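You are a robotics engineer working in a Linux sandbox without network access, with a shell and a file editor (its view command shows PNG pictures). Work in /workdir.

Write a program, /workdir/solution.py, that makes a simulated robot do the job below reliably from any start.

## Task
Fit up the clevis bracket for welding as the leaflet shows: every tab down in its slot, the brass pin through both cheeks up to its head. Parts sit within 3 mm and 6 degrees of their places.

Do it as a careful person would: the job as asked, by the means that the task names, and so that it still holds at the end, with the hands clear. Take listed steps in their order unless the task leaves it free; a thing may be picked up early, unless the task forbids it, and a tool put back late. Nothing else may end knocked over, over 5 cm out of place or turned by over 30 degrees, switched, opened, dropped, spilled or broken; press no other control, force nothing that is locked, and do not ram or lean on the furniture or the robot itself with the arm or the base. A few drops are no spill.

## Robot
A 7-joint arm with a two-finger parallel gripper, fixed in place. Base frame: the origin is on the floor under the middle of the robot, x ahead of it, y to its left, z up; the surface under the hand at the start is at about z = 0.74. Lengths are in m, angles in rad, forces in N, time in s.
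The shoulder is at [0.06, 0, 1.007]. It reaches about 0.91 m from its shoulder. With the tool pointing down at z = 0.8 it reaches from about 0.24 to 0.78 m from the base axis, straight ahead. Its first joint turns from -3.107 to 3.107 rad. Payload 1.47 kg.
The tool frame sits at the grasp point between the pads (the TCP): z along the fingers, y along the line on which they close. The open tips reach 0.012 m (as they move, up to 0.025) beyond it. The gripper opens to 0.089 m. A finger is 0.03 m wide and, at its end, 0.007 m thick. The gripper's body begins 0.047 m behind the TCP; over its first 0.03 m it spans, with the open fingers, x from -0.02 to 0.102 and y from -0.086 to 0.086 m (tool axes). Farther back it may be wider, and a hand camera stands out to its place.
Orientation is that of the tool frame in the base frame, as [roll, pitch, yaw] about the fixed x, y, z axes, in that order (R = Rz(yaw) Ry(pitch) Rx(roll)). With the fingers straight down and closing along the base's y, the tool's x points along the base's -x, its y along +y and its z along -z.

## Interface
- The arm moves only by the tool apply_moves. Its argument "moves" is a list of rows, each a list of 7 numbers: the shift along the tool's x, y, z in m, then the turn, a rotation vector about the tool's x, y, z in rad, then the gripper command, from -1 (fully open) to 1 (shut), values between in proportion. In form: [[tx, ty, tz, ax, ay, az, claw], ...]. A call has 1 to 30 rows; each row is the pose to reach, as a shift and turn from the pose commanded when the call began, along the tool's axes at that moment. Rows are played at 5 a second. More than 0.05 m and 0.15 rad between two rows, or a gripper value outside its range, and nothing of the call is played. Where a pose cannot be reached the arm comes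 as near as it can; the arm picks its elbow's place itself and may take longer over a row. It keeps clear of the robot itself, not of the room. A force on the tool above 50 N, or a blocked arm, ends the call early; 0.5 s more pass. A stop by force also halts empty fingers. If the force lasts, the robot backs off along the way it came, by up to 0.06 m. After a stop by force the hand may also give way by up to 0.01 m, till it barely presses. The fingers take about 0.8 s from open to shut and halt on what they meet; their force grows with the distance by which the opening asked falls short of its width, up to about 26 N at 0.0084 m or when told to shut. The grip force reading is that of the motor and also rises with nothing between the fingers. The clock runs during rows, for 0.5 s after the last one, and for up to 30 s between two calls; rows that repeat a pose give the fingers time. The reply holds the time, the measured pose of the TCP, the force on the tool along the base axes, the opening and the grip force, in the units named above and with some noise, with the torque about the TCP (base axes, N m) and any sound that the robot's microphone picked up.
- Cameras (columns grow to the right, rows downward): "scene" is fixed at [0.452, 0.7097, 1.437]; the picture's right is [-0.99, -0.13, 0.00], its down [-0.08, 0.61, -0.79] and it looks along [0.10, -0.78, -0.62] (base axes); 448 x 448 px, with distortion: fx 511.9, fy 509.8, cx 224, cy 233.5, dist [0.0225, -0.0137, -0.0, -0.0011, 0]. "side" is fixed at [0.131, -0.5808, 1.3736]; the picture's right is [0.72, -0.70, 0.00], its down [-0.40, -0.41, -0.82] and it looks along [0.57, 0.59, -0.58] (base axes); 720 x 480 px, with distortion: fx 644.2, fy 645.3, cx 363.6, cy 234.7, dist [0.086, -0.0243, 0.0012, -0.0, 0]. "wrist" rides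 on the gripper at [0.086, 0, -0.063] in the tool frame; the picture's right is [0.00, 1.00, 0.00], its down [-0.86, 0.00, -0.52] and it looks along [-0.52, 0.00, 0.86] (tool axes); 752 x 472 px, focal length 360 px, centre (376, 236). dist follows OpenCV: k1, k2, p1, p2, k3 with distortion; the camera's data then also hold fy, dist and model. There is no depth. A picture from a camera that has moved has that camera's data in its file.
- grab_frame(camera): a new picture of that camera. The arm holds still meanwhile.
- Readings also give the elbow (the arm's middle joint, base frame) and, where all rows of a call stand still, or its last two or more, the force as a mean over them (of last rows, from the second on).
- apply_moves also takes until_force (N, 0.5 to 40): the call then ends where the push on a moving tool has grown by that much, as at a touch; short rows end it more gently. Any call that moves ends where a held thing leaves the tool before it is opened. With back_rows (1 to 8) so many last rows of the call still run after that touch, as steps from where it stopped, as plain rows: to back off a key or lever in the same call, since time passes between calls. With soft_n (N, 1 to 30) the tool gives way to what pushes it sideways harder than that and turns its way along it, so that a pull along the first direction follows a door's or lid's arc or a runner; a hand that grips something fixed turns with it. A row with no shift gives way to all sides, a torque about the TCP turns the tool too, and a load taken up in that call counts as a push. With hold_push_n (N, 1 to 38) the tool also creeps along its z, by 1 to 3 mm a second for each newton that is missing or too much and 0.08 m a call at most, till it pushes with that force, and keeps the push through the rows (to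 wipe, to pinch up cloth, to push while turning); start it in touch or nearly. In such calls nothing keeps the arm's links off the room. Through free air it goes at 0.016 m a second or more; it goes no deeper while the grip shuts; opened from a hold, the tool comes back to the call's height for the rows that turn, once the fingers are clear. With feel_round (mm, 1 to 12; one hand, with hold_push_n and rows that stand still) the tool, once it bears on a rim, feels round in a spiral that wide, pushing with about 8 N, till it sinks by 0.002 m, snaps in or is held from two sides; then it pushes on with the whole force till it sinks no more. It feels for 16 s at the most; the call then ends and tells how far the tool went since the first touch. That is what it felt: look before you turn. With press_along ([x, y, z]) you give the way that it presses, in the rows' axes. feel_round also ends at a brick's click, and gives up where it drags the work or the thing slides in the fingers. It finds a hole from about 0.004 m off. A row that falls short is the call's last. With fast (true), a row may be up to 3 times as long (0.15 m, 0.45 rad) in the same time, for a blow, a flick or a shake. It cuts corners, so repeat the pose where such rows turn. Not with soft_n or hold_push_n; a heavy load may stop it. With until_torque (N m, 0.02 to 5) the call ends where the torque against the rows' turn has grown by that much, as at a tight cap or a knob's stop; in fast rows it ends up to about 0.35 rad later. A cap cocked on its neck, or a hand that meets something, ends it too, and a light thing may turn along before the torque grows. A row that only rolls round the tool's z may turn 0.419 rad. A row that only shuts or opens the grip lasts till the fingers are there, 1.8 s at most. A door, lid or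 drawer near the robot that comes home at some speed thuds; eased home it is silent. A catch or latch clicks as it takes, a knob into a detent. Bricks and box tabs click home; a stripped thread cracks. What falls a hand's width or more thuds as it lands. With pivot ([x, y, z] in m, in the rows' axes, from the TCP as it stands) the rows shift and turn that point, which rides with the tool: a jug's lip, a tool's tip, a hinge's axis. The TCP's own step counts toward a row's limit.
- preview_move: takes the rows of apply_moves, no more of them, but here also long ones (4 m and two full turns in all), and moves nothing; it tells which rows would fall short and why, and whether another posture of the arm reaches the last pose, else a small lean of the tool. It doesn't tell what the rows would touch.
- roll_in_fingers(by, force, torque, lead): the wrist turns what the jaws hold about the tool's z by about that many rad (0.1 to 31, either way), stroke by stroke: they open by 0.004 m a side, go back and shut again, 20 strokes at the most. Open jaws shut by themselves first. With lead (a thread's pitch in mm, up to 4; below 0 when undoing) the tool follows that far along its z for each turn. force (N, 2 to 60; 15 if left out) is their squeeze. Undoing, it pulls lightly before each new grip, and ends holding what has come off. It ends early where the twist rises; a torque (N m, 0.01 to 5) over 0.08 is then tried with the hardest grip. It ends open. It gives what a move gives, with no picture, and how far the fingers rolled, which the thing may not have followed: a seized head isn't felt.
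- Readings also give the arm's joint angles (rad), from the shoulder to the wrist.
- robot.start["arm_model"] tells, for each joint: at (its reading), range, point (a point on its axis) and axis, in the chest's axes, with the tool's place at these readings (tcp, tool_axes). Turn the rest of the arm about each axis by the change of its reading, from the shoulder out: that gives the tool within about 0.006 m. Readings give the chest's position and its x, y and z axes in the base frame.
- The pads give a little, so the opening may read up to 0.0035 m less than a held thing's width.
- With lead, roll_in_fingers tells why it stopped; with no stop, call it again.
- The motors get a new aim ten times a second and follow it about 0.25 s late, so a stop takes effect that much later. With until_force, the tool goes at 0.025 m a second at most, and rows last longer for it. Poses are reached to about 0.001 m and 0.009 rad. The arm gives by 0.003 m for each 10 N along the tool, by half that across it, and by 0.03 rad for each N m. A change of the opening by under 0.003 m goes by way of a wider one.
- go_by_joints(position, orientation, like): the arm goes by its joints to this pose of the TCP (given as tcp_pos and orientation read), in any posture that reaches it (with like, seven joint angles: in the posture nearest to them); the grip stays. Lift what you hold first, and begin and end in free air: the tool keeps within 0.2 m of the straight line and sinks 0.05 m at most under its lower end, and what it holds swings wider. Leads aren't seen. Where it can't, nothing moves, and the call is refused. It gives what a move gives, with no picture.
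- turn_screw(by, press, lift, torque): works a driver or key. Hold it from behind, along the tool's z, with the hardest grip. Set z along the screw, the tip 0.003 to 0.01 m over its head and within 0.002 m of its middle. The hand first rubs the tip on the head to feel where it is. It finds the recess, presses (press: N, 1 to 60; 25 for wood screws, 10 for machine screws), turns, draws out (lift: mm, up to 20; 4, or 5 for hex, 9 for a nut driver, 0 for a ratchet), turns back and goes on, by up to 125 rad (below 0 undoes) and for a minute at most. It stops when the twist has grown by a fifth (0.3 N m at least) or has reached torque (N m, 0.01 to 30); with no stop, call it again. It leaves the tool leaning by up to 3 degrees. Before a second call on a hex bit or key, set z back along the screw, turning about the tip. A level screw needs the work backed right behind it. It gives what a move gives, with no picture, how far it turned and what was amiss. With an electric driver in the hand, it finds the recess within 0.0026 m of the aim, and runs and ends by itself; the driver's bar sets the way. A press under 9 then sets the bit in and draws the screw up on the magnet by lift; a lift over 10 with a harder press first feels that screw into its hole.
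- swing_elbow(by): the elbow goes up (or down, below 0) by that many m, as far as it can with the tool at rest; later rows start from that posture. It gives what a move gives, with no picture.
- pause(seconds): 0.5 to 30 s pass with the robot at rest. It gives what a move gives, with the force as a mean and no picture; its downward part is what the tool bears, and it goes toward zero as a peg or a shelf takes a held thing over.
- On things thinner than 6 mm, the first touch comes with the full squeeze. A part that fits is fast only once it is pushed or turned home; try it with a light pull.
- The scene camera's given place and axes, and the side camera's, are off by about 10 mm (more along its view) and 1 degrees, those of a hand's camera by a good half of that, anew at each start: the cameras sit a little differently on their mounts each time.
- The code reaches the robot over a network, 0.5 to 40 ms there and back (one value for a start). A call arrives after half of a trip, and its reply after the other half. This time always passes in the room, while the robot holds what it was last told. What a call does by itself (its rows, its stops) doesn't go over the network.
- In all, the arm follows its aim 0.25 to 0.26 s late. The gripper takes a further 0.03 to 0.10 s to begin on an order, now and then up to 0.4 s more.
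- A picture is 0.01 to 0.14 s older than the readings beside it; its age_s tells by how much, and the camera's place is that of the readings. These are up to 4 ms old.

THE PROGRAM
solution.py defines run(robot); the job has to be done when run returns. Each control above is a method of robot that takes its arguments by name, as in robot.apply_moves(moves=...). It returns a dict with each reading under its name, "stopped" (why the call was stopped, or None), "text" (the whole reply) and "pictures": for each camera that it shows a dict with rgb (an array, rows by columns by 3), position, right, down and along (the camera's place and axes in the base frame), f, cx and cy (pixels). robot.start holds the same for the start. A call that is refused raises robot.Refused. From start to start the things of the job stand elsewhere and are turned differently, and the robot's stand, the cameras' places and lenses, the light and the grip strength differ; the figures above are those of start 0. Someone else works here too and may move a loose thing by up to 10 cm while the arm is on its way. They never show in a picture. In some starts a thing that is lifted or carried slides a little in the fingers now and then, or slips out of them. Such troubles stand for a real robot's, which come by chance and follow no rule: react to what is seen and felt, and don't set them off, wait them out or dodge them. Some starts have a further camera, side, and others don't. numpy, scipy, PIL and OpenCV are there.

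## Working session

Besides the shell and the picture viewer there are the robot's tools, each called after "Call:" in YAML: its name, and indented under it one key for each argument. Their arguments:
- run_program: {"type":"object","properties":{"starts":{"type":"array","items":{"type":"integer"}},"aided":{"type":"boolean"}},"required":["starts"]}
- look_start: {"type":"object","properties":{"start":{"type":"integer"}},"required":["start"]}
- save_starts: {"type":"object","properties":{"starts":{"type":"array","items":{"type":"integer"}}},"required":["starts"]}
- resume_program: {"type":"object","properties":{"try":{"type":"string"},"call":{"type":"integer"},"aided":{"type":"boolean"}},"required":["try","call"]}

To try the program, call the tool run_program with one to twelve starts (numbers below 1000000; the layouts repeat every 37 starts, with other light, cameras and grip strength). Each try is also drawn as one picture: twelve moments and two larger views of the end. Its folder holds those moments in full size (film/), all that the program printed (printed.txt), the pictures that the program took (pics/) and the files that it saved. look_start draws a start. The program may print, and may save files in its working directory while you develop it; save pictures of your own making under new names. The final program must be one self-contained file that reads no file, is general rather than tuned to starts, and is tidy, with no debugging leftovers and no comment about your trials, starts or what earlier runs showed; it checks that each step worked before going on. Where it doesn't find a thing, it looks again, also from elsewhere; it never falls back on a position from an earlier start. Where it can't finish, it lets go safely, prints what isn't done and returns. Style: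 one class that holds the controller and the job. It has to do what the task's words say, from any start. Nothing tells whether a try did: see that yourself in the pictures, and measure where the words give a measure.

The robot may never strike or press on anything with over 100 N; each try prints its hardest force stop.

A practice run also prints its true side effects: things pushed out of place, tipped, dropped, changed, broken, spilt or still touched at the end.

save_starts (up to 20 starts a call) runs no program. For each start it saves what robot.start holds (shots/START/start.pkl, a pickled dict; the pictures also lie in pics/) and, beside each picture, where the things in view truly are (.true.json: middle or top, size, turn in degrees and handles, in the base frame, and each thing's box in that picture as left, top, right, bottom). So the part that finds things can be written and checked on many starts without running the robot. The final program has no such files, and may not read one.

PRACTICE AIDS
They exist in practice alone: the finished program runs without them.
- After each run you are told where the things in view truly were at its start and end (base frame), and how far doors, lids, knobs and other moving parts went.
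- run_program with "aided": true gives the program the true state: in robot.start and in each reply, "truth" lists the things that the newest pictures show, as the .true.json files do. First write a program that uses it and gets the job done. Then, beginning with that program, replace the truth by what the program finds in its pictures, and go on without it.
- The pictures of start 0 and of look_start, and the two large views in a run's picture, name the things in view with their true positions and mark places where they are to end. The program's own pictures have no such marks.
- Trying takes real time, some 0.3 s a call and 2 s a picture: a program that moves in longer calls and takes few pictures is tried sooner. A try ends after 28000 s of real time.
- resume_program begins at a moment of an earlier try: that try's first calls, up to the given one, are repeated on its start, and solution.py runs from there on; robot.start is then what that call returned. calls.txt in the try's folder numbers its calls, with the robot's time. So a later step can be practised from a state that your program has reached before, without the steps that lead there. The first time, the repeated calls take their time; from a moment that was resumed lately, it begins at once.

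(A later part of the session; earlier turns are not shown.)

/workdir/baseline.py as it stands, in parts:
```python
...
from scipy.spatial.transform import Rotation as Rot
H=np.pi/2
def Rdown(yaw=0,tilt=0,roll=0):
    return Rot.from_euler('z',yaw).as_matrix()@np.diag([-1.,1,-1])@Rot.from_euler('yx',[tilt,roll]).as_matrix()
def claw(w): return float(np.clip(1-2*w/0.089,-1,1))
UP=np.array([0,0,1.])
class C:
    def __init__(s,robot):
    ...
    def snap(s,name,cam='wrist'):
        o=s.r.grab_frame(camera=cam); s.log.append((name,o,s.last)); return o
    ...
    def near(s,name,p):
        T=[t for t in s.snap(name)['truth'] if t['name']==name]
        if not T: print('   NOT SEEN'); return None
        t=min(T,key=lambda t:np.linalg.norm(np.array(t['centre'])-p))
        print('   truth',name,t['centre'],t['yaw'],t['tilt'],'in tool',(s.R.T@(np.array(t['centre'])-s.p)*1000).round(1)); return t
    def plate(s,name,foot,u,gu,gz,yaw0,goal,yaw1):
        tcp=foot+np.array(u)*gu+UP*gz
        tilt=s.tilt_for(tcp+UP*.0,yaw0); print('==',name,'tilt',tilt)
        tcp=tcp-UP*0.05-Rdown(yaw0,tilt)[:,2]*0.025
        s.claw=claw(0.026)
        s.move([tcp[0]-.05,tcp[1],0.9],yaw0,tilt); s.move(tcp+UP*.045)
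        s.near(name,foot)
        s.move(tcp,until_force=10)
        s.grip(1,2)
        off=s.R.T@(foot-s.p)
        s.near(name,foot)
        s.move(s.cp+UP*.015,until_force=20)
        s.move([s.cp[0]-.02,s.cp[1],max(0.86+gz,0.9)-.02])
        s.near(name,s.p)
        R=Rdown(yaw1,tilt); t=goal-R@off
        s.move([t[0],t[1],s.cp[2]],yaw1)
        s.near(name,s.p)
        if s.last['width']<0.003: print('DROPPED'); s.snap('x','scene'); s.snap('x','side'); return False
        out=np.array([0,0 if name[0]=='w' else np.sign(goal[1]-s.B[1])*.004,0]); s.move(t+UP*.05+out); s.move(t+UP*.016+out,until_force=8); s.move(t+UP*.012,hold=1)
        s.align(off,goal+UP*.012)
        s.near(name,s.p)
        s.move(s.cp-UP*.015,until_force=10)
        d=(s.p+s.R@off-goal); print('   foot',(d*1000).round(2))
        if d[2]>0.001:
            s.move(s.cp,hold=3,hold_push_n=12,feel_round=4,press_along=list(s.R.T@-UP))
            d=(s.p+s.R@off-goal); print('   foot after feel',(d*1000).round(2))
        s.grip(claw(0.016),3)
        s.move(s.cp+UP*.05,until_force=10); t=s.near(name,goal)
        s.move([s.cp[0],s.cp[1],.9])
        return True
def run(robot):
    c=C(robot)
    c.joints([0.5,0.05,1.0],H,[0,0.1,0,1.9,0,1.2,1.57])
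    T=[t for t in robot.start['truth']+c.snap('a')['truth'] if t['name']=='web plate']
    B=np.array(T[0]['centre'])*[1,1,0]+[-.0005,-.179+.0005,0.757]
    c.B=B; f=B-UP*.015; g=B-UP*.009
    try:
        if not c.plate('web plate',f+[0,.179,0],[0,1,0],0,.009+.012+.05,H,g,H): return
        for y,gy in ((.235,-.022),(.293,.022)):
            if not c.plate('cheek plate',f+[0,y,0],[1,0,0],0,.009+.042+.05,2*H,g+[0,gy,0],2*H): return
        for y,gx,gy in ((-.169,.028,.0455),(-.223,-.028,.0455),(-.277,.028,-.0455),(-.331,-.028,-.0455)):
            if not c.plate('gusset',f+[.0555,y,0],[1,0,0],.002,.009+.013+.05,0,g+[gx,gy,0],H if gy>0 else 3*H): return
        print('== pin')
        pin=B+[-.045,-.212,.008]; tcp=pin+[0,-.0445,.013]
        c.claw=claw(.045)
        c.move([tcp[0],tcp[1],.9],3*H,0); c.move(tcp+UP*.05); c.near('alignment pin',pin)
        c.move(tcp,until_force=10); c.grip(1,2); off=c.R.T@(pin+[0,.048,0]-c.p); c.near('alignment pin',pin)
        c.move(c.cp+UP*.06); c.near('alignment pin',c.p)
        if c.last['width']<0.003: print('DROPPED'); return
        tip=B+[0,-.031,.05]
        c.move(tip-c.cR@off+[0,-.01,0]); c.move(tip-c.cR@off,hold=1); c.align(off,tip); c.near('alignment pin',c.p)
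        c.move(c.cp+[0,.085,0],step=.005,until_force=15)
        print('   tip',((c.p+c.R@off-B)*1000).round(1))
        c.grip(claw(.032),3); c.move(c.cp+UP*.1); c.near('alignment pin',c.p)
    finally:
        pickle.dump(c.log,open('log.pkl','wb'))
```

Call:
run_program:
  starts: [1,2,3,9,10,13]
  aided: true

```text
start 1: the program ran to its end; ended at 275 s after 188 calls; force stops 0; side effects: none; picture: runs/009_start1/film.png
truly, at the start (base frame, m): cheek plate middle [0.625, 0.393, 0.785], turned -90.0 degrees; cheek plate middle [0.625, 0.335, 0.785], turned -90.0 degrees; web plate middle [0.625, 0.279, 0.763], turned -90.0 degrees; gusset middle [0.679, -0.069, 0.765], turned 0.0 degrees; gusset middle [0.679, -0.123, 0.765], turned 0.0 degrees; gusset middle [0.679, -0.177, 0.765], turned 0.0 degrees; gusset middle [0.679, -0.231, 0.765], turned 0.0 degrees; alignment pin middle [0.58, -0.112, 0.766], turned -91.0 degrees; slotted base plate middle [0.625, 0.1, 0.753], turned -90.0 degrees
truly, at the end (base frame, m): cheek plate middle [0.624, 0.122, 0.791], turned -90.0 degrees; cheek plate middle [0.625, 0.078, 0.791], turned -90.0 degrees; web plate middle [0.625, 0.1, 0.769], turned -90.0 degrees; gusset middle [0.652, 0.145, 0.771], turned 90.0 degrees; gusset middle [0.597, 0.145, 0.771], turned 90.0 degrees; gusset middle [0.653, 0.055, 0.771], turned -90.0 degrees; gusset middle [0.597, 0.055, 0.771], turned -89.0 degrees; alignment pin middle [0.625, 0.099, 0.807], turned -180.0 degrees; slotted base plate middle [0.625, 0.1, 0.753], turned -90.0 degrees; leaflet middle [0.96, 0.127, 0.873], turned -86.0 degrees
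 mv [0.5971 0.0507 0.8033] e [-0.2 -1.5 -8.3] [ 7. -4. 14.] stopped in row 4: it sank and bears again, or is held from t [-1.0, -1.2, -0.5] [-0.32  0.44  1.95 -1.29] 0.0058
      ['the tool went since the first touch: [-0.0004, -0.0011, -0.008]']
   foot after feel [ 0.59 -0.96 -0.08]
grip 0.64 0.016 0.1 [0.1, 0.2, 0.9] [0.597  0.0492 0.7949]
255 mv [0.5969 0.0492 0.845 ] e [ 0.4 -0.7  0.3] [-0. -4. -3.]  [0.2, 0.0, -0.1] [-0.34  0.47  1.92 -1.31] 0.016
   truth gusset [0.597, 0.055, 0.771] -89.0 0 in tool [ 6.5 -0.6 74.3]
256 mv [0.5969 0.0492 0.9   ] e [-0.8 -0.3 -1.5] [-0. -2. -3.]  [-0.3, 0.1, -0.5] [-0.36  0.5   1.87 -1.35] 0.016
== pin
258 mv [ 0.5795 -0.156   0.9   ] e [-1.4 -1.2 -0.3] [ 2. -4. -2.]  [0.5, 0.0, -0.4] [-0.62  0.36  1.86 -1.77] 0.0445
259 mv [ 0.5795 -0.156   0.828 ] e [ 0.2 -2.4 -4.3] [-2. -2. -4.]  [-0.1, 1.0, 0.3] [-0.6   0.33  1.92 -1.73] 0.0445
   truth alignment pin [0.58, -0.112, 0.766] -91.0 90 in tool [46.5  0.  57.6]
261 mv [ 0.5795 -0.156   0.778 ] e [-0.2  2.3  1.3] [-0. -2. -4.]  [-0.9, 0.3, 0.3] [-0.57  0.3   1.94 -1.7 ] 0.0445
grip 1 0.024 20.7 [0.6, 0.9, 0.6] [ 0.5796 -0.1536  0.7794]
   truth alignment pin [0.58, -0.112, 0.766] -148.0 90 in tool [41.6  0.2 13.3]
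264 mv [ 0.5795 -0.156   0.838 ] e [ 0.   2.5 -0.3] [-2. -2. -4.]  [0.3, 0.5, -1.5] [-0.6   0.34  1.92 -1.73] 0.024
   truth alignment pin [0.58, -0.112, 0.825] -149.0 90 in tool [41.5  0.3 12.6]
265 mv [ 0.625  -0.0306  0.8212] e [2.1 3.3 1.8] [ 2. -4. -4.]  [0.1, -0.7, -1.8] [-0.37  0.36  1.81 -1.46] 0.024
266 mv [ 0.625  -0.0206  0.8212] e [-0.8 -0.3  1. ] [ 3. -4. -4.]  [0.3, -0.6, -2.2] [-0.36  0.37  1.82 -1.45] 0.024
267 mv [ 0.6254 -0.0204  0.8212] e [-1.2 -0.4  0.8] [ 3. -4. -4.]  [0.6, 0.8, -2.1] [-0.36  0.37  1.82 -1.45] 0.024
268 mv [ 0.6258 -0.0203  0.8212] e [-1.6 -0.6  0.9] [ 3. -4. -4.]  [0.4, -0.2, -1.5] [-0.36  0.37  1.82 -1.45] 0.024
269 mv [ 0.6262 -0.02    0.8212] e [-1.9 -0.6  1.8] [ 3. -4. -4.]  [0.9, 0.5, -1.8] [-0.36  0.37  1.82 -1.45] 0.024
   aligned [ 0.3  -0.07 -2.05]
   truth alignment pin [0.624, 0.021, 0.809] -135.0 88 in tool [41.6 -0.5 14.1]
273 mv [0.6262 0.065  0.8212] e [-2.5 -3.1  1.4] [-0. -2. -2.]  [0.1, -2.1, -3.9] [-0.23  0.39  1.81 -1.29] 0.024
   tip [-1.1 51.5 51.4]
grip 0.28 0.0322 0.1 [1.2, -1.4, 2.2] [0.6244 0.0626 0.8251]
275 mv [0.6237 0.0619 0.9226] e [0.6 3.  1.7] [-0. -2. -2.]  [0.1, 0.1, -0.6] [-0.25  0.43  1.7  -1.34] 0.0322
   truth alignment pin [0.625, 0.099, 0.807] -180.0 90 in tool [ 34.1   0.5 117.3]

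start 2: the program ran to its end; ended at 83 s after 57 calls; force stops 0; side effects: none; picture: runs/009_start2/film.png
truly, at the start (base frame, m): cheek plate middle [0.625, 0.343, 0.785], turned -90.0 degrees; cheek plate middle [0.625, 0.285, 0.785], turned -90.0 degrees; web plate middle [0.625, 0.229, 0.763], turned -90.0 degrees; gusset middle [0.679, -0.119, 0.765], turned 0.0 degrees; gusset middle [0.679, -0.173, 0.765], turned 0.0 degrees; gusset middle [0.679, -0.227, 0.765], turned 0.0 degrees; gusset middle [0.679, -0.281, 0.765], turned 0.0 degrees; alignment pin middle [0.58, -0.162, 0.766], turned -91.0 degrees; slotted base plate middle [0.625, 0.05, 0.753], turned -90.0 degrees
truly, at the end (base frame, m): cheek plate middle [0.622, 0.11, 0.8], turned -90.0 degrees; cheek plate middle [0.625, 0.028, 0.791], turned -91.0 degrees; web plate middle [0.625, 0.05, 0.769], turned -90.0 degrees; gusset middle [0.679, -0.119, 0.765], turned 0.0 degrees; gusset middle [0.679, -0.173, 0.765], turned 0.0 degrees; gusset middle [0.679, -0.227, 0.765], turned 0.0 degrees; gusset middle [0.679, -0.281, 0.765], turned 0.0 degrees; alignment pin middle [0.58, -0.162, 0.766], turned -91.0 degrees; slotted base plate middle [0.625, 0.05, 0.753], turned -90.0 degrees; leaflet middle [0.884, 0.003, 0.873], turned -92.0 degrees
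ool [ 0.8  0.4 33.2]
42 mv [0.6246 0.0286 0.941 ] e [ 0.5  0.6 -0.2] [ 4. -0.  0.]  [1.4, -1.0, -2.9] [-0.06  0.13  1.68  0.08] 0.008
   truth cheek plate [0.625, 0.029, 0.902] -90.0 0 in tool [-0.1  0.3 38.8]
43 mv [0.6246 0.0246 0.8742] e [ 0.5 -0.1 -1. ] [ 2. -0.  0.]  [-0.3, -0.5, -3.5] [-0.06  0.12  1.78  0.08] 0.008
45 mv [0.6246 0.0246 0.8402] e [ 0.2 -0.2 -0.5] [ 2. -0. -2.]  [0.0, -0.4, -2.7] [-0.09  0.15  1.81  0.1 ] 0.008
46 mv [0.6246 0.0286 0.8362] e [ 0.1  0.  -1.1] [-1.  0.  0.]  [-0.4, -0.8, -4.1] [-0.08  0.15  1.81  0.11] 0.008
   aligned [-0.1  0.   1.1]
   truth cheek plate [0.625, 0.028, 0.796] -90.0 0 in tool [ 0.3  0.6 39.1]
48 mv [0.6246 0.0286 0.8212] e [ 0.2 -0.2  8.1] [ 2. -0.  0.] stopped in row 1: the force on the tool changed by as much a [0.7, -0.1, -2.9] [-0.08  0.15  1.81  0.11] 0.008
   foot [ 0.2  -0.03  5.1 ]
65 mv [0.6248 0.0284 0.8293] e [ 0.7 -1.2 -0.3] [ 11.   7. -32.]  [-12.7, 4.0, 7.8] [-0.08  0.14  1.8   0.12] 0.0086
      ['the tool went since the first touch: [0.0005, -0.0011, -0.0003]']
   foot after feel [ 0.39 -0.53  4.81]
grip 0.64 0.0159 0.1 [0.5, -0.6, 0.1] [0.626  0.0268 0.8289]
69 mv [0.6255 0.0272 0.879 ] e [ 4.  -4.9 -2.2] [ -7.  -5. -32.]  [0.6, -0.2, -1.0] [-0.07  0.13  1.76  0.12] 0.0159
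   truth cheek plate [0.625, 0.028, 0.791] -91.0 0 in tool [-5.1 -6.1 85.7]
70 mv [0.6295 0.0223 0.9   ] e [-1.3  0.6 -1.5] [-7.  0.  0.]  [0.4, 0.9, -0.8] [-0.08  0.14  1.73  0.09] 0.0159
== cheek plate tilt 0.0
72 mv [0.5745 0.3435 0.9   ] e [ 0.8 -0.2 -1.2] [-7. -2. -0.]  [0.2, 0.1, -0.3] [0.4  0.26 1.45 0.68] 0.0262
74 mv [0.6245 0.3435 0.863 ] e [ 1.2 -0.2 -1. ] [-4. -2.  2.]  [0.7, 0.1, 0.2] [0.4  0.23 1.22 0.64] 0.0262
   truth cheek plate [0.625, 0.343, 0.785] -90.0 0 in tool [-0.9  0.  77. ]
76 mv [0.6245 0.3435 0.818 ] e [ 0.3 -0.8 -1.3] [-6. -2.  2.]  [0.0, 0.2, 0.2] [0.4  0.22 1.28 0.64] 0.0262
grip 1 0.0079 28.3 [0.4, -0.1, 0.0] [0.6248 0.3427 0.8167]
   truth cheek plate [0.625, 0.343, 0.785] -90.0 0 in tool [ 0.1 -0.5 31.7]
78 mv [0.6245 0.3435 0.833 ] e [ 0.  -1.  -1.5] [-6. -0.  2.]  [0.2, -1.0, -3.3] [0.4  0.22 1.26 0.64] 0.0079
80 mv [0.6045 0.3435 0.941 ] e [ 0.6  0.8 -0.8] [-6. -2.  2.]  [-0.1, 0.0, -2.0] [0.41 0.23 1.21 0.64] 0.0079
   truth cheek plate [0.606, 0.344, 0.908] -90.0 0 in tool [ 0.8  0.1 32.2]
83 mv [0.6249 0.0713 0.941 ] e [-0.5  1.3 -0.2] [-4. -2.  4.]  [-0.4, 0.5, 0.0] [0.01 0.13 1.66 0.16] 0.0
   truth cheek plate [0.622, 0.108, 0.8] -90.0 1 in tool [ -2.5 -35.9 140.7]
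DROPPED

start 3: the program ran to its end; ended at 227 s after 173 calls; force stops 0; side effects: none; picture: runs/009_start3/film.png
truly, at the start (base frame, m): cheek plate middle [0.675, 0.343, 0.785], turned -90.0 degrees; cheek plate middle [0.675, 0.285, 0.785], turned -90.0 degrees; web plate middle [0.675, 0.229, 0.763], turned -90.0 degrees; gusset middle [0.729, -0.119, 0.765], turned 0.0 degrees; gusset middle [0.729, -0.173, 0.765], turned 0.0 degrees; gusset middle [0.729, -0.227, 0.765], turned 0.0 degrees; gusset middle [0.729, -0.281, 0.765], turned 0.0 degrees; alignment pin middle [0.63, -0.162, 0.766], turned -91.0 degrees; slotted base plate middle [0.675, 0.05, 0.753], turned -90.0 degrees
truly, at the end (base frame, m): cheek plate middle [0.675, 0.072, 0.791], turned -90.0 degrees; cheek plate middle [0.675, 0.028, 0.791], turned -90.0 degrees; web plate middle [0.675, 0.05, 0.769], turned -90.0 degrees; gusset middle [0.703, 0.095, 0.771], turned 90.0 degrees; gusset middle [0.647, 0.095, 0.771], turned 90.0 degrees; gusset middle [0.703, 0.005, 0.771], turned -90.0 degrees; gusset middle [0.647, 0.005, 0.771], turned -90.0 degrees; alignment pin middle [0.675, 0.051, 0.807], turned 180.0 degrees; slotted base plate middle [0.675, 0.05, 0.753], turned -90.0 degrees; leaflet middle [0.922, -0.05, 0.873], turned -83.0 degrees
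.72 -1.32] 0.0058
201 mv [0.6465 0.0047 0.8054] e [-0.1 -0.7 -0. ] [ 1. -2. -2.]  [0.7, -0.8, -0.5] [-0.26  0.35  1.72 -1.31] 0.0058
202 mv [0.6465 0.0053 0.8054] e [ 0.1 -0.6 -0.3] [ 1. -2. -2.]  [0.1, -1.1, -0.5] [-0.26  0.35  1.71 -1.31] 0.0058
   aligned [-0.2  -0.05  0.3 ]
   truth gusset [0.647, 0.006, 0.782] -90.0 0 in tool [ 3.1  0.4 22.9]
203 mv [0.6465 0.0053 0.7904] e [ 0.8 -1.4  3. ] [-0. -2. -2.]  [-3.0, -2.7, 7.2] [-0.26  0.34  1.71 -1.3 ] 0.0058
   foot [ 0.9  -0.79 -0.  ]
grip 0.64 0.0162 0.0 [-0.5, -0.6, -0.2] [0.6472 0.0038 0.7934]
207 mv [0.6465 0.0053 0.8404] e [ 0.1 -0.7  0.1] [ 1. -4.  0.]  [-0.9, 0.1, -0.3] [-0.27  0.36  1.7  -1.33] 0.0162
   truth gusset [0.647, 0.006, 0.771] -90.0 0 in tool [ 6.9  0.2 69.2]
208 mv [0.6465 0.0053 0.9   ] e [-1.5 -0.4 -0.2] [ 1. -4.  0.]  [-0.1, -0.8, 0.1] [-0.28  0.39  1.64 -1.37] 0.0162
== pin
210 mv [ 0.6295 -0.206   0.9   ] e [-0.2 -0.7 -1. ] [-2. -4.  1.]  [0.0, 0.3, -0.3] [-0.59  0.31  1.54 -1.81] 0.0448
211 mv [ 0.6295 -0.206   0.828 ] e [-1.6 -0.  -1.7] [-2.  2.  0.]  [-0.6, -0.3, 0.3] [-0.58  0.29  1.62 -1.79] 0.0448
   truth alignment pin [0.63, -0.162, 0.766] -91.0 90 in tool [44.1  2.2 60.2]
214 mv [ 0.6295 -0.206   0.778 ] e [-0.   1.6 -0.2] [-2.  2.  0.]  [-0.1, -0.3, 0.3] [-0.56  0.27  1.63 -1.77] 0.0448
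grip 1 0.0236 28.0 [0.5, 0.0, 0.8] [ 0.6297 -0.2045  0.7781]
   truth alignment pin [0.63, -0.162, 0.766] -124.0 90 in tool [42.5  0.3 11.9]
216 mv [ 0.6295 -0.206   0.838 ] e [-0.9  0.6  0.6] [-4.  2.  0.]  [-0.4, 0.3, -1.6] [-0.58  0.29  1.61 -1.79] 0.0236
   truth alignment pin [0.629, -0.163, 0.827] -126.0 89 in tool [42.4  0.4 11.4]
218 mv [ 0.6747 -0.0816  0.8197] e [ 0.2 -1.  -1.3] [-0.  1.  0.]  [-0.1, 0.5, -2.5] [-0.37  0.31  1.53 -1.56] 0.0236
219 mv [ 0.6747 -0.0716  0.8197] e [-0.7 -1.2 -0.3] [-0.  1.  0.]  [0.1, -1.1, -1.9] [-0.36  0.31  1.54 -1.55] 0.0236
220 mv [ 0.6754 -0.0703  0.8197] e [-0.6 -0.9 -0.4] [-0.  1.  0.]  [-0.6, 0.0, -1.2] [-0.36  0.31  1.54 -1.54] 0.0236
   aligned [-0.1  -0.35  0.44]
   truth alignment pin [0.675, -0.028, 0.808] -132.0 90 in tool [43.2  0.2 11.3]
224 mv [0.6754 0.0147 0.8197] e [-1.  -3.2 -0.2] [-2. -2. -4.]  [-0.7, -2.9, -0.4] [-0.24  0.33  1.57 -1.4 ] 0.0236
   tip [ 0.1 52.  49.6]
grip 0.28 0.0316 0.0 [0.6, -2.2, -0.6] [0.6753 0.0117 0.8203]
227 mv [0.6754 0.0147 0.9197] e [-1.2 -0.7 -1.6] [-2. -2. -2.]  [-1.0, -0.5, 0.7] [-0.24  0.36  1.46 -1.43] 0.032
   truth alignment pin [0.675, 0.051, 0.807] 180.0 90 in tool [ 37.2   0.6 111. ]

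start 9: the program ran to its end; ended at 235 s after 173 calls; force stops 0; side effects: none; picture: runs/009_start9/film.png
truly, at the start (base frame, m): cheek plate middle [0.675, 0.293, 0.785], turned -90.0 degrees; cheek plate middle [0.675, 0.235, 0.785], turned -90.0 degrees; web plate middle [0.675, 0.179, 0.763], turned -90.0 degrees; gusset middle [0.729, -0.169, 0.765], turned 0.0 degrees; gusset middle [0.729, -0.223, 0.765], turned 0.0 degrees; gusset middle [0.729, -0.277, 0.765], turned 0.0 degrees; gusset middle [0.729, -0.331, 0.765], turned 0.0 degrees; alignment pin middle [0.63, -0.212, 0.766], turned -91.0 degrees; slotted base plate middle [0.675, 0.0, 0.753], turned -90.0 degrees
truly, at the end (base frame, m): cheek plate middle [0.675, 0.022, 0.791], turned -90.0 degrees; cheek plate middle [0.675, -0.022, 0.791], turned -90.0 degrees; web plate middle [0.675, 0.0, 0.769], turned -90.0 degrees; gusset middle [0.703, 0.045, 0.771], turned 90.0 degrees; gusset middle [0.647, 0.045, 0.771], turned 90.0 degrees; gusset middle [0.703, -0.045, 0.771], turned -90.0 degrees; gusset middle [0.647, -0.045, 0.771], turned -90.0 degrees; alignment pin middle [0.675, 0.002, 0.807], turned -125.0 degrees; slotted base plate middle [0.675, 0.0, 0.753], turned -90.0 degrees; leaflet middle [0.957, -0.071, 0.873], turned -79.0 degrees
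209 mv [ 0.6463 -0.0432  0.8057] e [-0.2 -0.4 -0.9] [-3. -0. -3.]  [-0.3, 0.2, -0.3] [-0.3   0.33  1.71 -1.29] 0.0059
210 mv [ 0.6465 -0.0426  0.8057] e [-0.4 -0.6 -0.9] [-3.  1. -2.]  [0.0, -0.7, -0.6] [-0.3   0.33  1.71 -1.29] 0.0059
   aligned [0.21 0.18 0.89]
   truth gusset [0.646, -0.044, 0.782] -90.0 0 in tool [ 3.1 -0.1 22.6]
211 mv [ 0.6465 -0.0426  0.7907] e [ 0.2 -1.   3.3] [-2. -2. -4.]  [-2.6, -2.4, 6.3] [-0.3   0.32  1.71 -1.28] 0.0059
   foot [ 0.48 -0.54  0.31]
grip 0.64 0.0162 0.1 [0.0, 0.0, 0.1] [ 0.6468 -0.0437  0.794 ]
215 mv [ 0.6465 -0.0426  0.8407] e [ 0.7 -0.3  0.4] [-3. -0. -2.]  [-0.1, 0.1, -0.1] [-0.31  0.35  1.69 -1.32] 0.0162
   truth gusset [0.647, -0.044, 0.771] -90.0 0 in tool [11.  -0.2 69.2]
216 mv [ 0.6465 -0.0426  0.9   ] e [ 0.1  0.4 -0.2] [-1. -0. -2.]  [-0.1, 0.4, 0.0] [-0.32  0.37  1.63 -1.37] 0.0162
== pin
219 mv [ 0.6295 -0.256   0.9   ] e [-0.7 -0.6 -0.3] [ 2. -0.  2.]  [-0.7, 0.8, -0.6] [-0.66  0.33  1.43 -1.88] 0.045
220 mv [ 0.6295 -0.256   0.828 ] e [-0.7  0.   0.2] [ 2. -0.  2.]  [-0.2, -0.2, -0.2] [-0.66  0.3   1.51 -1.86] 0.045
   truth alignment pin [0.63, -0.212, 0.766] -91.0 90 in tool [43.9  1.3 62.3]
222 mv [ 0.6295 -0.256   0.778 ] e [-0.6  0.  -0.5] [ 2. -0.  2.]  [0.4, 0.2, -0.4] [-0.64  0.28  1.53 -1.85] 0.045
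grip 1 0.0234 19.6 [1.8, 0.9, -0.4] [ 0.6296 -0.2558  0.778 ]
   truth alignment pin [0.63, -0.212, 0.766] -127.0 90 in tool [43.8  0.5 12. ]
225 mv [ 0.6295 -0.256   0.838 ] e [-0.8  0.4  0.7] [ 0. -0.  2.]  [-0.1, 0.0, -1.3] [-0.65  0.3   1.5  -1.87] 0.0234
   truth alignment pin [0.629, -0.212, 0.827] -131.0 89 in tool [43.6  0.4 11.7]
227 mv [ 0.6744 -0.1328  0.82  ] e [-0.5 -1.5  0.2] [ 0. -0.  2.]  [0.7, 0.0, -3.3] [-0.46  0.32  1.48 -1.64] 0.0234
228 mv [ 0.6744 -0.1228  0.82  ] e [-0.1 -1.   0.3] [ 0. -0.  2.]  [-1.0, 1.0, -1.5] [-0.44  0.32  1.49 -1.62] 0.0234
228 mv [ 0.6747 -0.1218  0.82  ] e [ 0.1 -1.1  0.4] [ 0. -0.  2.]  [1.0, 0.4, -2.6] [-0.44  0.32  1.49 -1.62] 0.0234
   aligned [-0.18  0.1  -0.4 ]
   truth alignment pin [0.675, -0.079, 0.809] -127.0 89 in tool [43.9  0.3 11.4]
232 mv [ 0.6747 -0.0368  0.82  ] e [-0.  -2.5 -0. ] [-4. -1.  0.]  [0.6, -1.8, -2.6] [-0.33  0.34  1.56 -1.48] 0.0234
   tip [ 0.3 52.4 49.6]
grip 0.28 0.0322 0.0 [1.0, -2.4, 1.1] [ 0.6751 -0.0378  0.8204]
235 mv [ 0.6747 -0.0368  0.92  ] e [-0.5  0.3 -0.6] [-0.  2.  0.]  [0.9, 0.3, -0.6] [-0.33  0.37  1.44 -1.51] 0.0322
   truth alignment pin [0.675, 0.002, 0.807] -125.0 90 in tool [ 38.5   1.  112.4]

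start 10: the program ran to its end; ended at 223 s after 168 calls; force stops 0; side effects: none; picture: runs/009_start10/film.png
truly, at the start (base frame, m): cheek plate middle [0.625, 0.443, 0.785], turned -90.0 degrees; cheek plate middle [0.625, 0.385, 0.785], turned -90.0 degrees; web plate middle [0.625, 0.329, 0.763], turned -90.0 degrees; gusset middle [0.679, -0.019, 0.765], turned 0.0 degrees; gusset middle [0.679, -0.073, 0.765], turned 0.0 degrees; gusset middle [0.679, -0.127, 0.765], turned 0.0 degrees; gusset middle [0.679, -0.181, 0.765], turned 0.0 degrees; alignment pin middle [0.58, -0.062, 0.766], turned -91.0 degrees
truly, at the end (base frame, m): cheek plate middle [0.625, 0.172, 0.791], turned -90.0 degrees; cheek plate middle [0.625, 0.128, 0.791], turned -90.0 degrees; web plate middle [0.625, 0.15, 0.769], turned -90.0 degrees; gusset middle [0.653, 0.195, 0.771], turned 90.0 degrees; gusset middle [0.597, 0.195, 0.771], turned 90.0 degrees; gusset middle [0.653, 0.105, 0.771], turned -90.0 degrees; gusset middle [0.597, 0.105, 0.771], turned -90.0 degrees; alignment pin middle [0.625, 0.151, 0.807], turned -173.0 degrees; slotted base plate middle [0.625, 0.15, 0.753], turned -90.0 degrees; leaflet middle [0.942, 0.287, 0.873], turned -90.0 degrees
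 -0.6] [-0.25  0.48  1.91 -1.16] 0.006
   aligned [-0.1  -0.09 -0.7 ]
   truth gusset [0.596, 0.106, 0.783] -90.0 0 in tool [ 2.  -0.4 24.6]
196 mv [0.5964 0.1039 0.7919] e [ 0.6 -0.4  2.7] [-2. -4. -4.]  [-1.1, -1.6, 5.7] [-0.24  0.47  1.91 -1.15] 0.006
   foot [ 0.8 -0.5 -0.3]
grip 0.64 0.0159 0.0 [0.2, 0.6, 0.2] [0.597  0.1034 0.7946]
200 mv [0.5964 0.1039 0.8419] e [ 0.9 -0.1  1. ] [-0. -4. -4.]  [-0.6, 0.3, -0.4] [-0.26  0.5   1.89 -1.19] 0.0159
   truth gusset [0.597, 0.106, 0.771] -90.0 0 in tool [ 2.2 -0.6 71.9]
201 mv [0.5964 0.1039 0.9   ] e [-0.7  0.3  0.5] [-0. -4. -4.]  [0.3, -0.2, -0.4] [-0.28  0.53  1.83 -1.23] 0.0159
== pin
204 mv [ 0.5795 -0.106   0.9   ] e [ 0.6  1.6 -0.3] [-0. -4. -4.]  [0.0, -0.7, 0.5] [-0.57  0.4   1.91 -1.67] 0.0448
206 mv [ 0.5795 -0.106   0.828 ] e [ 0.6 -0.   0.1] [-0. -4. -4.]  [0.0, -0.3, 0.6] [-0.55  0.37  1.97 -1.63] 0.0448
   truth alignment pin [0.58, -0.062, 0.766] -91.0 90 in tool [44.  -0.5 62.1]
208 mv [ 0.5795 -0.106   0.778 ] e [ 0.3 -0.7 -0.2] [-0. -4. -4.]  [0.0, 0.4, 0.4] [-0.52  0.34  1.99 -1.6 ] 0.0448
grip 1 0.0239 25.3 [1.1, 0.6, 0.2] [ 0.58   -0.1068  0.7778]
   truth alignment pin [0.58, -0.062, 0.766] -85.0 90 in tool [44.8 -0.2 11.8]
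210 mv [ 0.5795 -0.106   0.838 ] e [-0.8  0.1 -0.6] [-2. -2. -4.]  [-0.4, 0.7, -2.4] [-0.55  0.37  1.97 -1.64] 0.0239
   truth alignment pin [0.579, -0.061, 0.826] -101.0 90 in tool [44.9  0.1 11.3]
212 mv [0.6254 0.0162 0.8198] e [-0.8 -1.2  0.3] [-2. -4. -4.]  [0.0, 0.6, -2.0] [-0.32  0.39  1.82 -1.37] 0.0239
213 mv [0.6254 0.0262 0.8198] e [-0.8  0.1 -0.7] [ 2.  4. -2.]  [-0.5, 0.4, -1.0] [-0.33  0.42  1.81 -1.34] 0.0239
214 mv [0.6261 0.0261 0.8198] e [-0.3 -0.8  0.5] [ 2.  2. -2.]  [0.5, 0.7, -2.2] [-0.33  0.42  1.81 -1.34] 0.0239
215 mv [0.6255 0.027  0.8198] e [ 0.2 -0.1  0.7] [ 2.  2. -2.]  [-0.2, -0.4, -1.6] [-0.32  0.42  1.81 -1.34] 0.0239
216 mv [0.6251 0.0262 0.8198] e [-0.1 -0.2 -0.1] [ 2.  2. -2.]  [0.0, 0.1, -1.8] [-0.33  0.42  1.81 -1.34] 0.0239
   aligned [ 0.25  0.18 -0.09]
   truth alignment pin [0.625, 0.07, 0.808] -143.0 90 in tool [44.  -0.1 11.8]
220 mv [0.6251 0.1112 0.8198] e [ 0.2 -0.9  0.1] [-2.  4. -2.]  [-1.2, -2.1, -2.7] [-0.18  0.44  1.76 -1.18] 0.0239
   tip [ 0.  53.1 49.9]
grip 0.28 0.0315 0.0 [0.2, -0.8, -0.6] [0.6254 0.1107 0.82  ]
223 mv [0.6251 0.1112 0.9198] e [-0.4  0.8 -1.2] [-2.  2.  0.]  [-0.8, -0.1, -1.3] [-0.2   0.48  1.66 -1.23] 0.0322
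   truth alignment pin [0.625, 0.151, 0.807] -173.0 90 in tool [ 39.2   0.5 111.5]

start 13: the program ran to its end; ended at 68 s after 57 calls; force stops 0; side effects: none; picture: runs/009_start13/film.png
truly, at the start (base frame, m): cheek plate middle [0.675, 0.393, 0.785], turned -90.0 degrees; cheek plate middle [0.675, 0.335, 0.785], turned -90.0 degrees; web plate middle [0.675, 0.279, 0.763], turned -90.0 degrees; gusset middle [0.729, -0.069, 0.765], turned 0.0 degrees; gusset middle [0.729, -0.123, 0.765], turned 0.0 degrees; gusset middle [0.729, -0.177, 0.765], turned 0.0 degrees; gusset middle [0.729, -0.231, 0.765], turned 0.0 degrees; alignment pin middle [0.63, -0.112, 0.766], turned -91.0 degrees
truly, at the end (base frame, m): cheek plate middle [0.666, 0.224, 0.754], turned 90.0 degrees; cheek plate middle [0.675, 0.078, 0.791], turned -90.0 degrees; web plate middle [0.675, 0.1, 0.769], turned -90.0 degrees; gusset middle [0.729, -0.069, 0.765], turned 0.0 degrees; gusset middle [0.729, -0.123, 0.765], turned 0.0 degrees; gusset middle [0.729, -0.177, 0.765], turned 0.0 degrees; gusset middle [0.729, -0.231, 0.765], turned 0.0 degrees; alignment pin middle [0.63, -0.112, 0.766], turned -91.0 degrees; slotted base plate middle [0.675, 0.1, 0.753], turned -90.0 degrees; leaflet middle [0.933, 0.158, 0.873], turned -107.0 degrees
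 mv [0.6734 0.0772 0.941 ] e [ 0.1 -2.  -1.1] [-4.  2.  4.]  [-1.0, 0.2, -4.3] [-0.08  0.28  1.39  0.21] 0.0082
   truth cheek plate [0.675, 0.075, 0.907] -90.0 0 in tool [ 1.6  0.1 32.9]
42 mv [0.6734 0.0732 0.8734] e [ 0.5 -0.9 -0.2] [-4.  0.  0.]  [0.5, -0.1, -1.9] [-0.08  0.26  1.5   0.22] 0.0082
44 mv [0.6734 0.0732 0.8394] e [-0.3  0.1  0. ] [-4.  2.  2.]  [-0.1, -0.5, -2.9] [-0.08  0.25  1.53  0.23] 0.0082
45 mv [0.6734 0.0772 0.8354] e [-0.5  0.2  0.7] [-4. -0.  2.]  [-0.7, -0.6, -2.3] [-0.07  0.25  1.53  0.24] 0.0082
46 mv [0.674  0.0772 0.8354] e [-0.  -0.6  0.4] [-4.  2.  2.]  [0.2, -0.3, -3.1] [-0.07  0.25  1.53  0.23] 0.0082
47 mv [0.6736 0.0781 0.8354] e [ 0.3 -0.8  0.5] [-4.  2.  2.]  [0.1, 0.1, -4.4] [-0.07  0.25  1.53  0.24] 0.0082
   aligned [-0.3   0.15 -0.5 ]
   truth cheek plate [0.675, 0.077, 0.803] -90.0 0 in tool [ 1.2  0.2 32.9]
48 mv [0.6736 0.0781 0.8204] e [0.2 0.3 2.9] [-4. -0.  2.]  [-3.2, 1.0, 2.8] [-0.06  0.24  1.54  0.24] 0.0082
   foot [ 0.35  0.95 -0.1 ]
grip 0.64 0.0159 0.1 [1.0, -0.1, -0.1] [0.6736 0.0784 0.8232]
53 mv [0.6736 0.0781 0.8704] e [-0.2  1.2 -1. ] [-4. -0.  2.]  [0.6, 0.2, -0.3] [-0.06  0.25  1.5   0.23] 0.0159
   truth cheek plate [0.675, 0.078, 0.791] -90.0 0 in tool [ 1.6  1.  78.4]
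54 mv [0.6736 0.0781 0.9   ] e [ 1.1  1.3 -3. ] [-4. -0.  2.]  [-0.2, 0.2, -0.1] [-0.06  0.26  1.46  0.22] 0.0159
== cheek plate tilt 0.11
58 mv [0.6218 0.3935 0.9   ] e [ 0.5 -0.6  0.2] [-1. -0. -0.]  [0.3, -0.1, 0.6] [0.47 0.27 1.16 0.75] 0.0262
59 mv [0.6718 0.3935 0.8628] e [-0.5  0.4 -0.8] [-1.  2.  2.]  [0.1, 0.7, 0.3] [0.49 0.24 0.79 0.68] 0.0262
   truth cheek plate [0.675, 0.393, 0.785] -90.0 0 in tool [-4.6  0.9 77. ]
62 mv [0.6718 0.3935 0.8178] e [ 0.5 -0.1  0.7] [-1. -0. -0.]  [0.3, 0.5, 0.0] [0.48 0.23 0.86 0.7 ] 0.0262
grip 1 0.008 21.8 [-2.1, -0.1, 0.3] [0.6712 0.3934 0.8181]
   truth cheek plate [0.675, 0.393, 0.785] -90.0 1 in tool [ 0.1  0.4 33.3]
64 mv [0.6718 0.3935 0.8328] e [-0.7 -0.9  0.7] [-1. -0. -0.]  [0.4, -0.6, -3.6] [0.48 0.23 0.86 0.69] 0.008
65 mv [0.6518 0.3935 0.941 ] e [ 0.6 -1.   0.2] [-1.  2.  2.]  [-0.3, 0.2, -2.8] [0.51 0.24 0.78 0.68] 0.008
   truth cheek plate [0.656, 0.393, 0.908] -90.0 0 in tool [ 0.  -0.5 33.4]
68 mv [0.6712 0.1224 0.941 ] e [-1.9 48.7  1.7] [-4. -2. -5.] stopped in row 10: the held thing left the tool; the command [0.4, -3.4, -0.8] [0.08 0.27 1.47 0.4 ] 0.0
      ['heard: thud']
   truth cheek plate [0.675, 0.078, 0.791] -90.0 0 in tool [-10.8  92.5 151.8]
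DROPPED
```

```bash
cd /workdir; python3 - <<'E'
s=open('baseline.py').read()
s=s.replace("H=np.pi/2\n","H=np.pi/2\nimport builtins\nLOG=open('dbg.txt','w')\ndef print(*a):\n    builtins.print(*a,file=LOG,flush=True)\n")
s=s.replace("print('DROPPED'); s.snap('x','scene'); s.snap('x','side'); return False","builtins.print('DROPPED',name,s.last['time']); print('DROPPED'); s.snap('x','scene'); s.near(name,s.p); return True")
s=s.replace("print('DROPPED'); return\n","builtins.print('DROPPED pin'); return\n")
open('solution.py','w').write(s)
E
```

```text
(no output)
```

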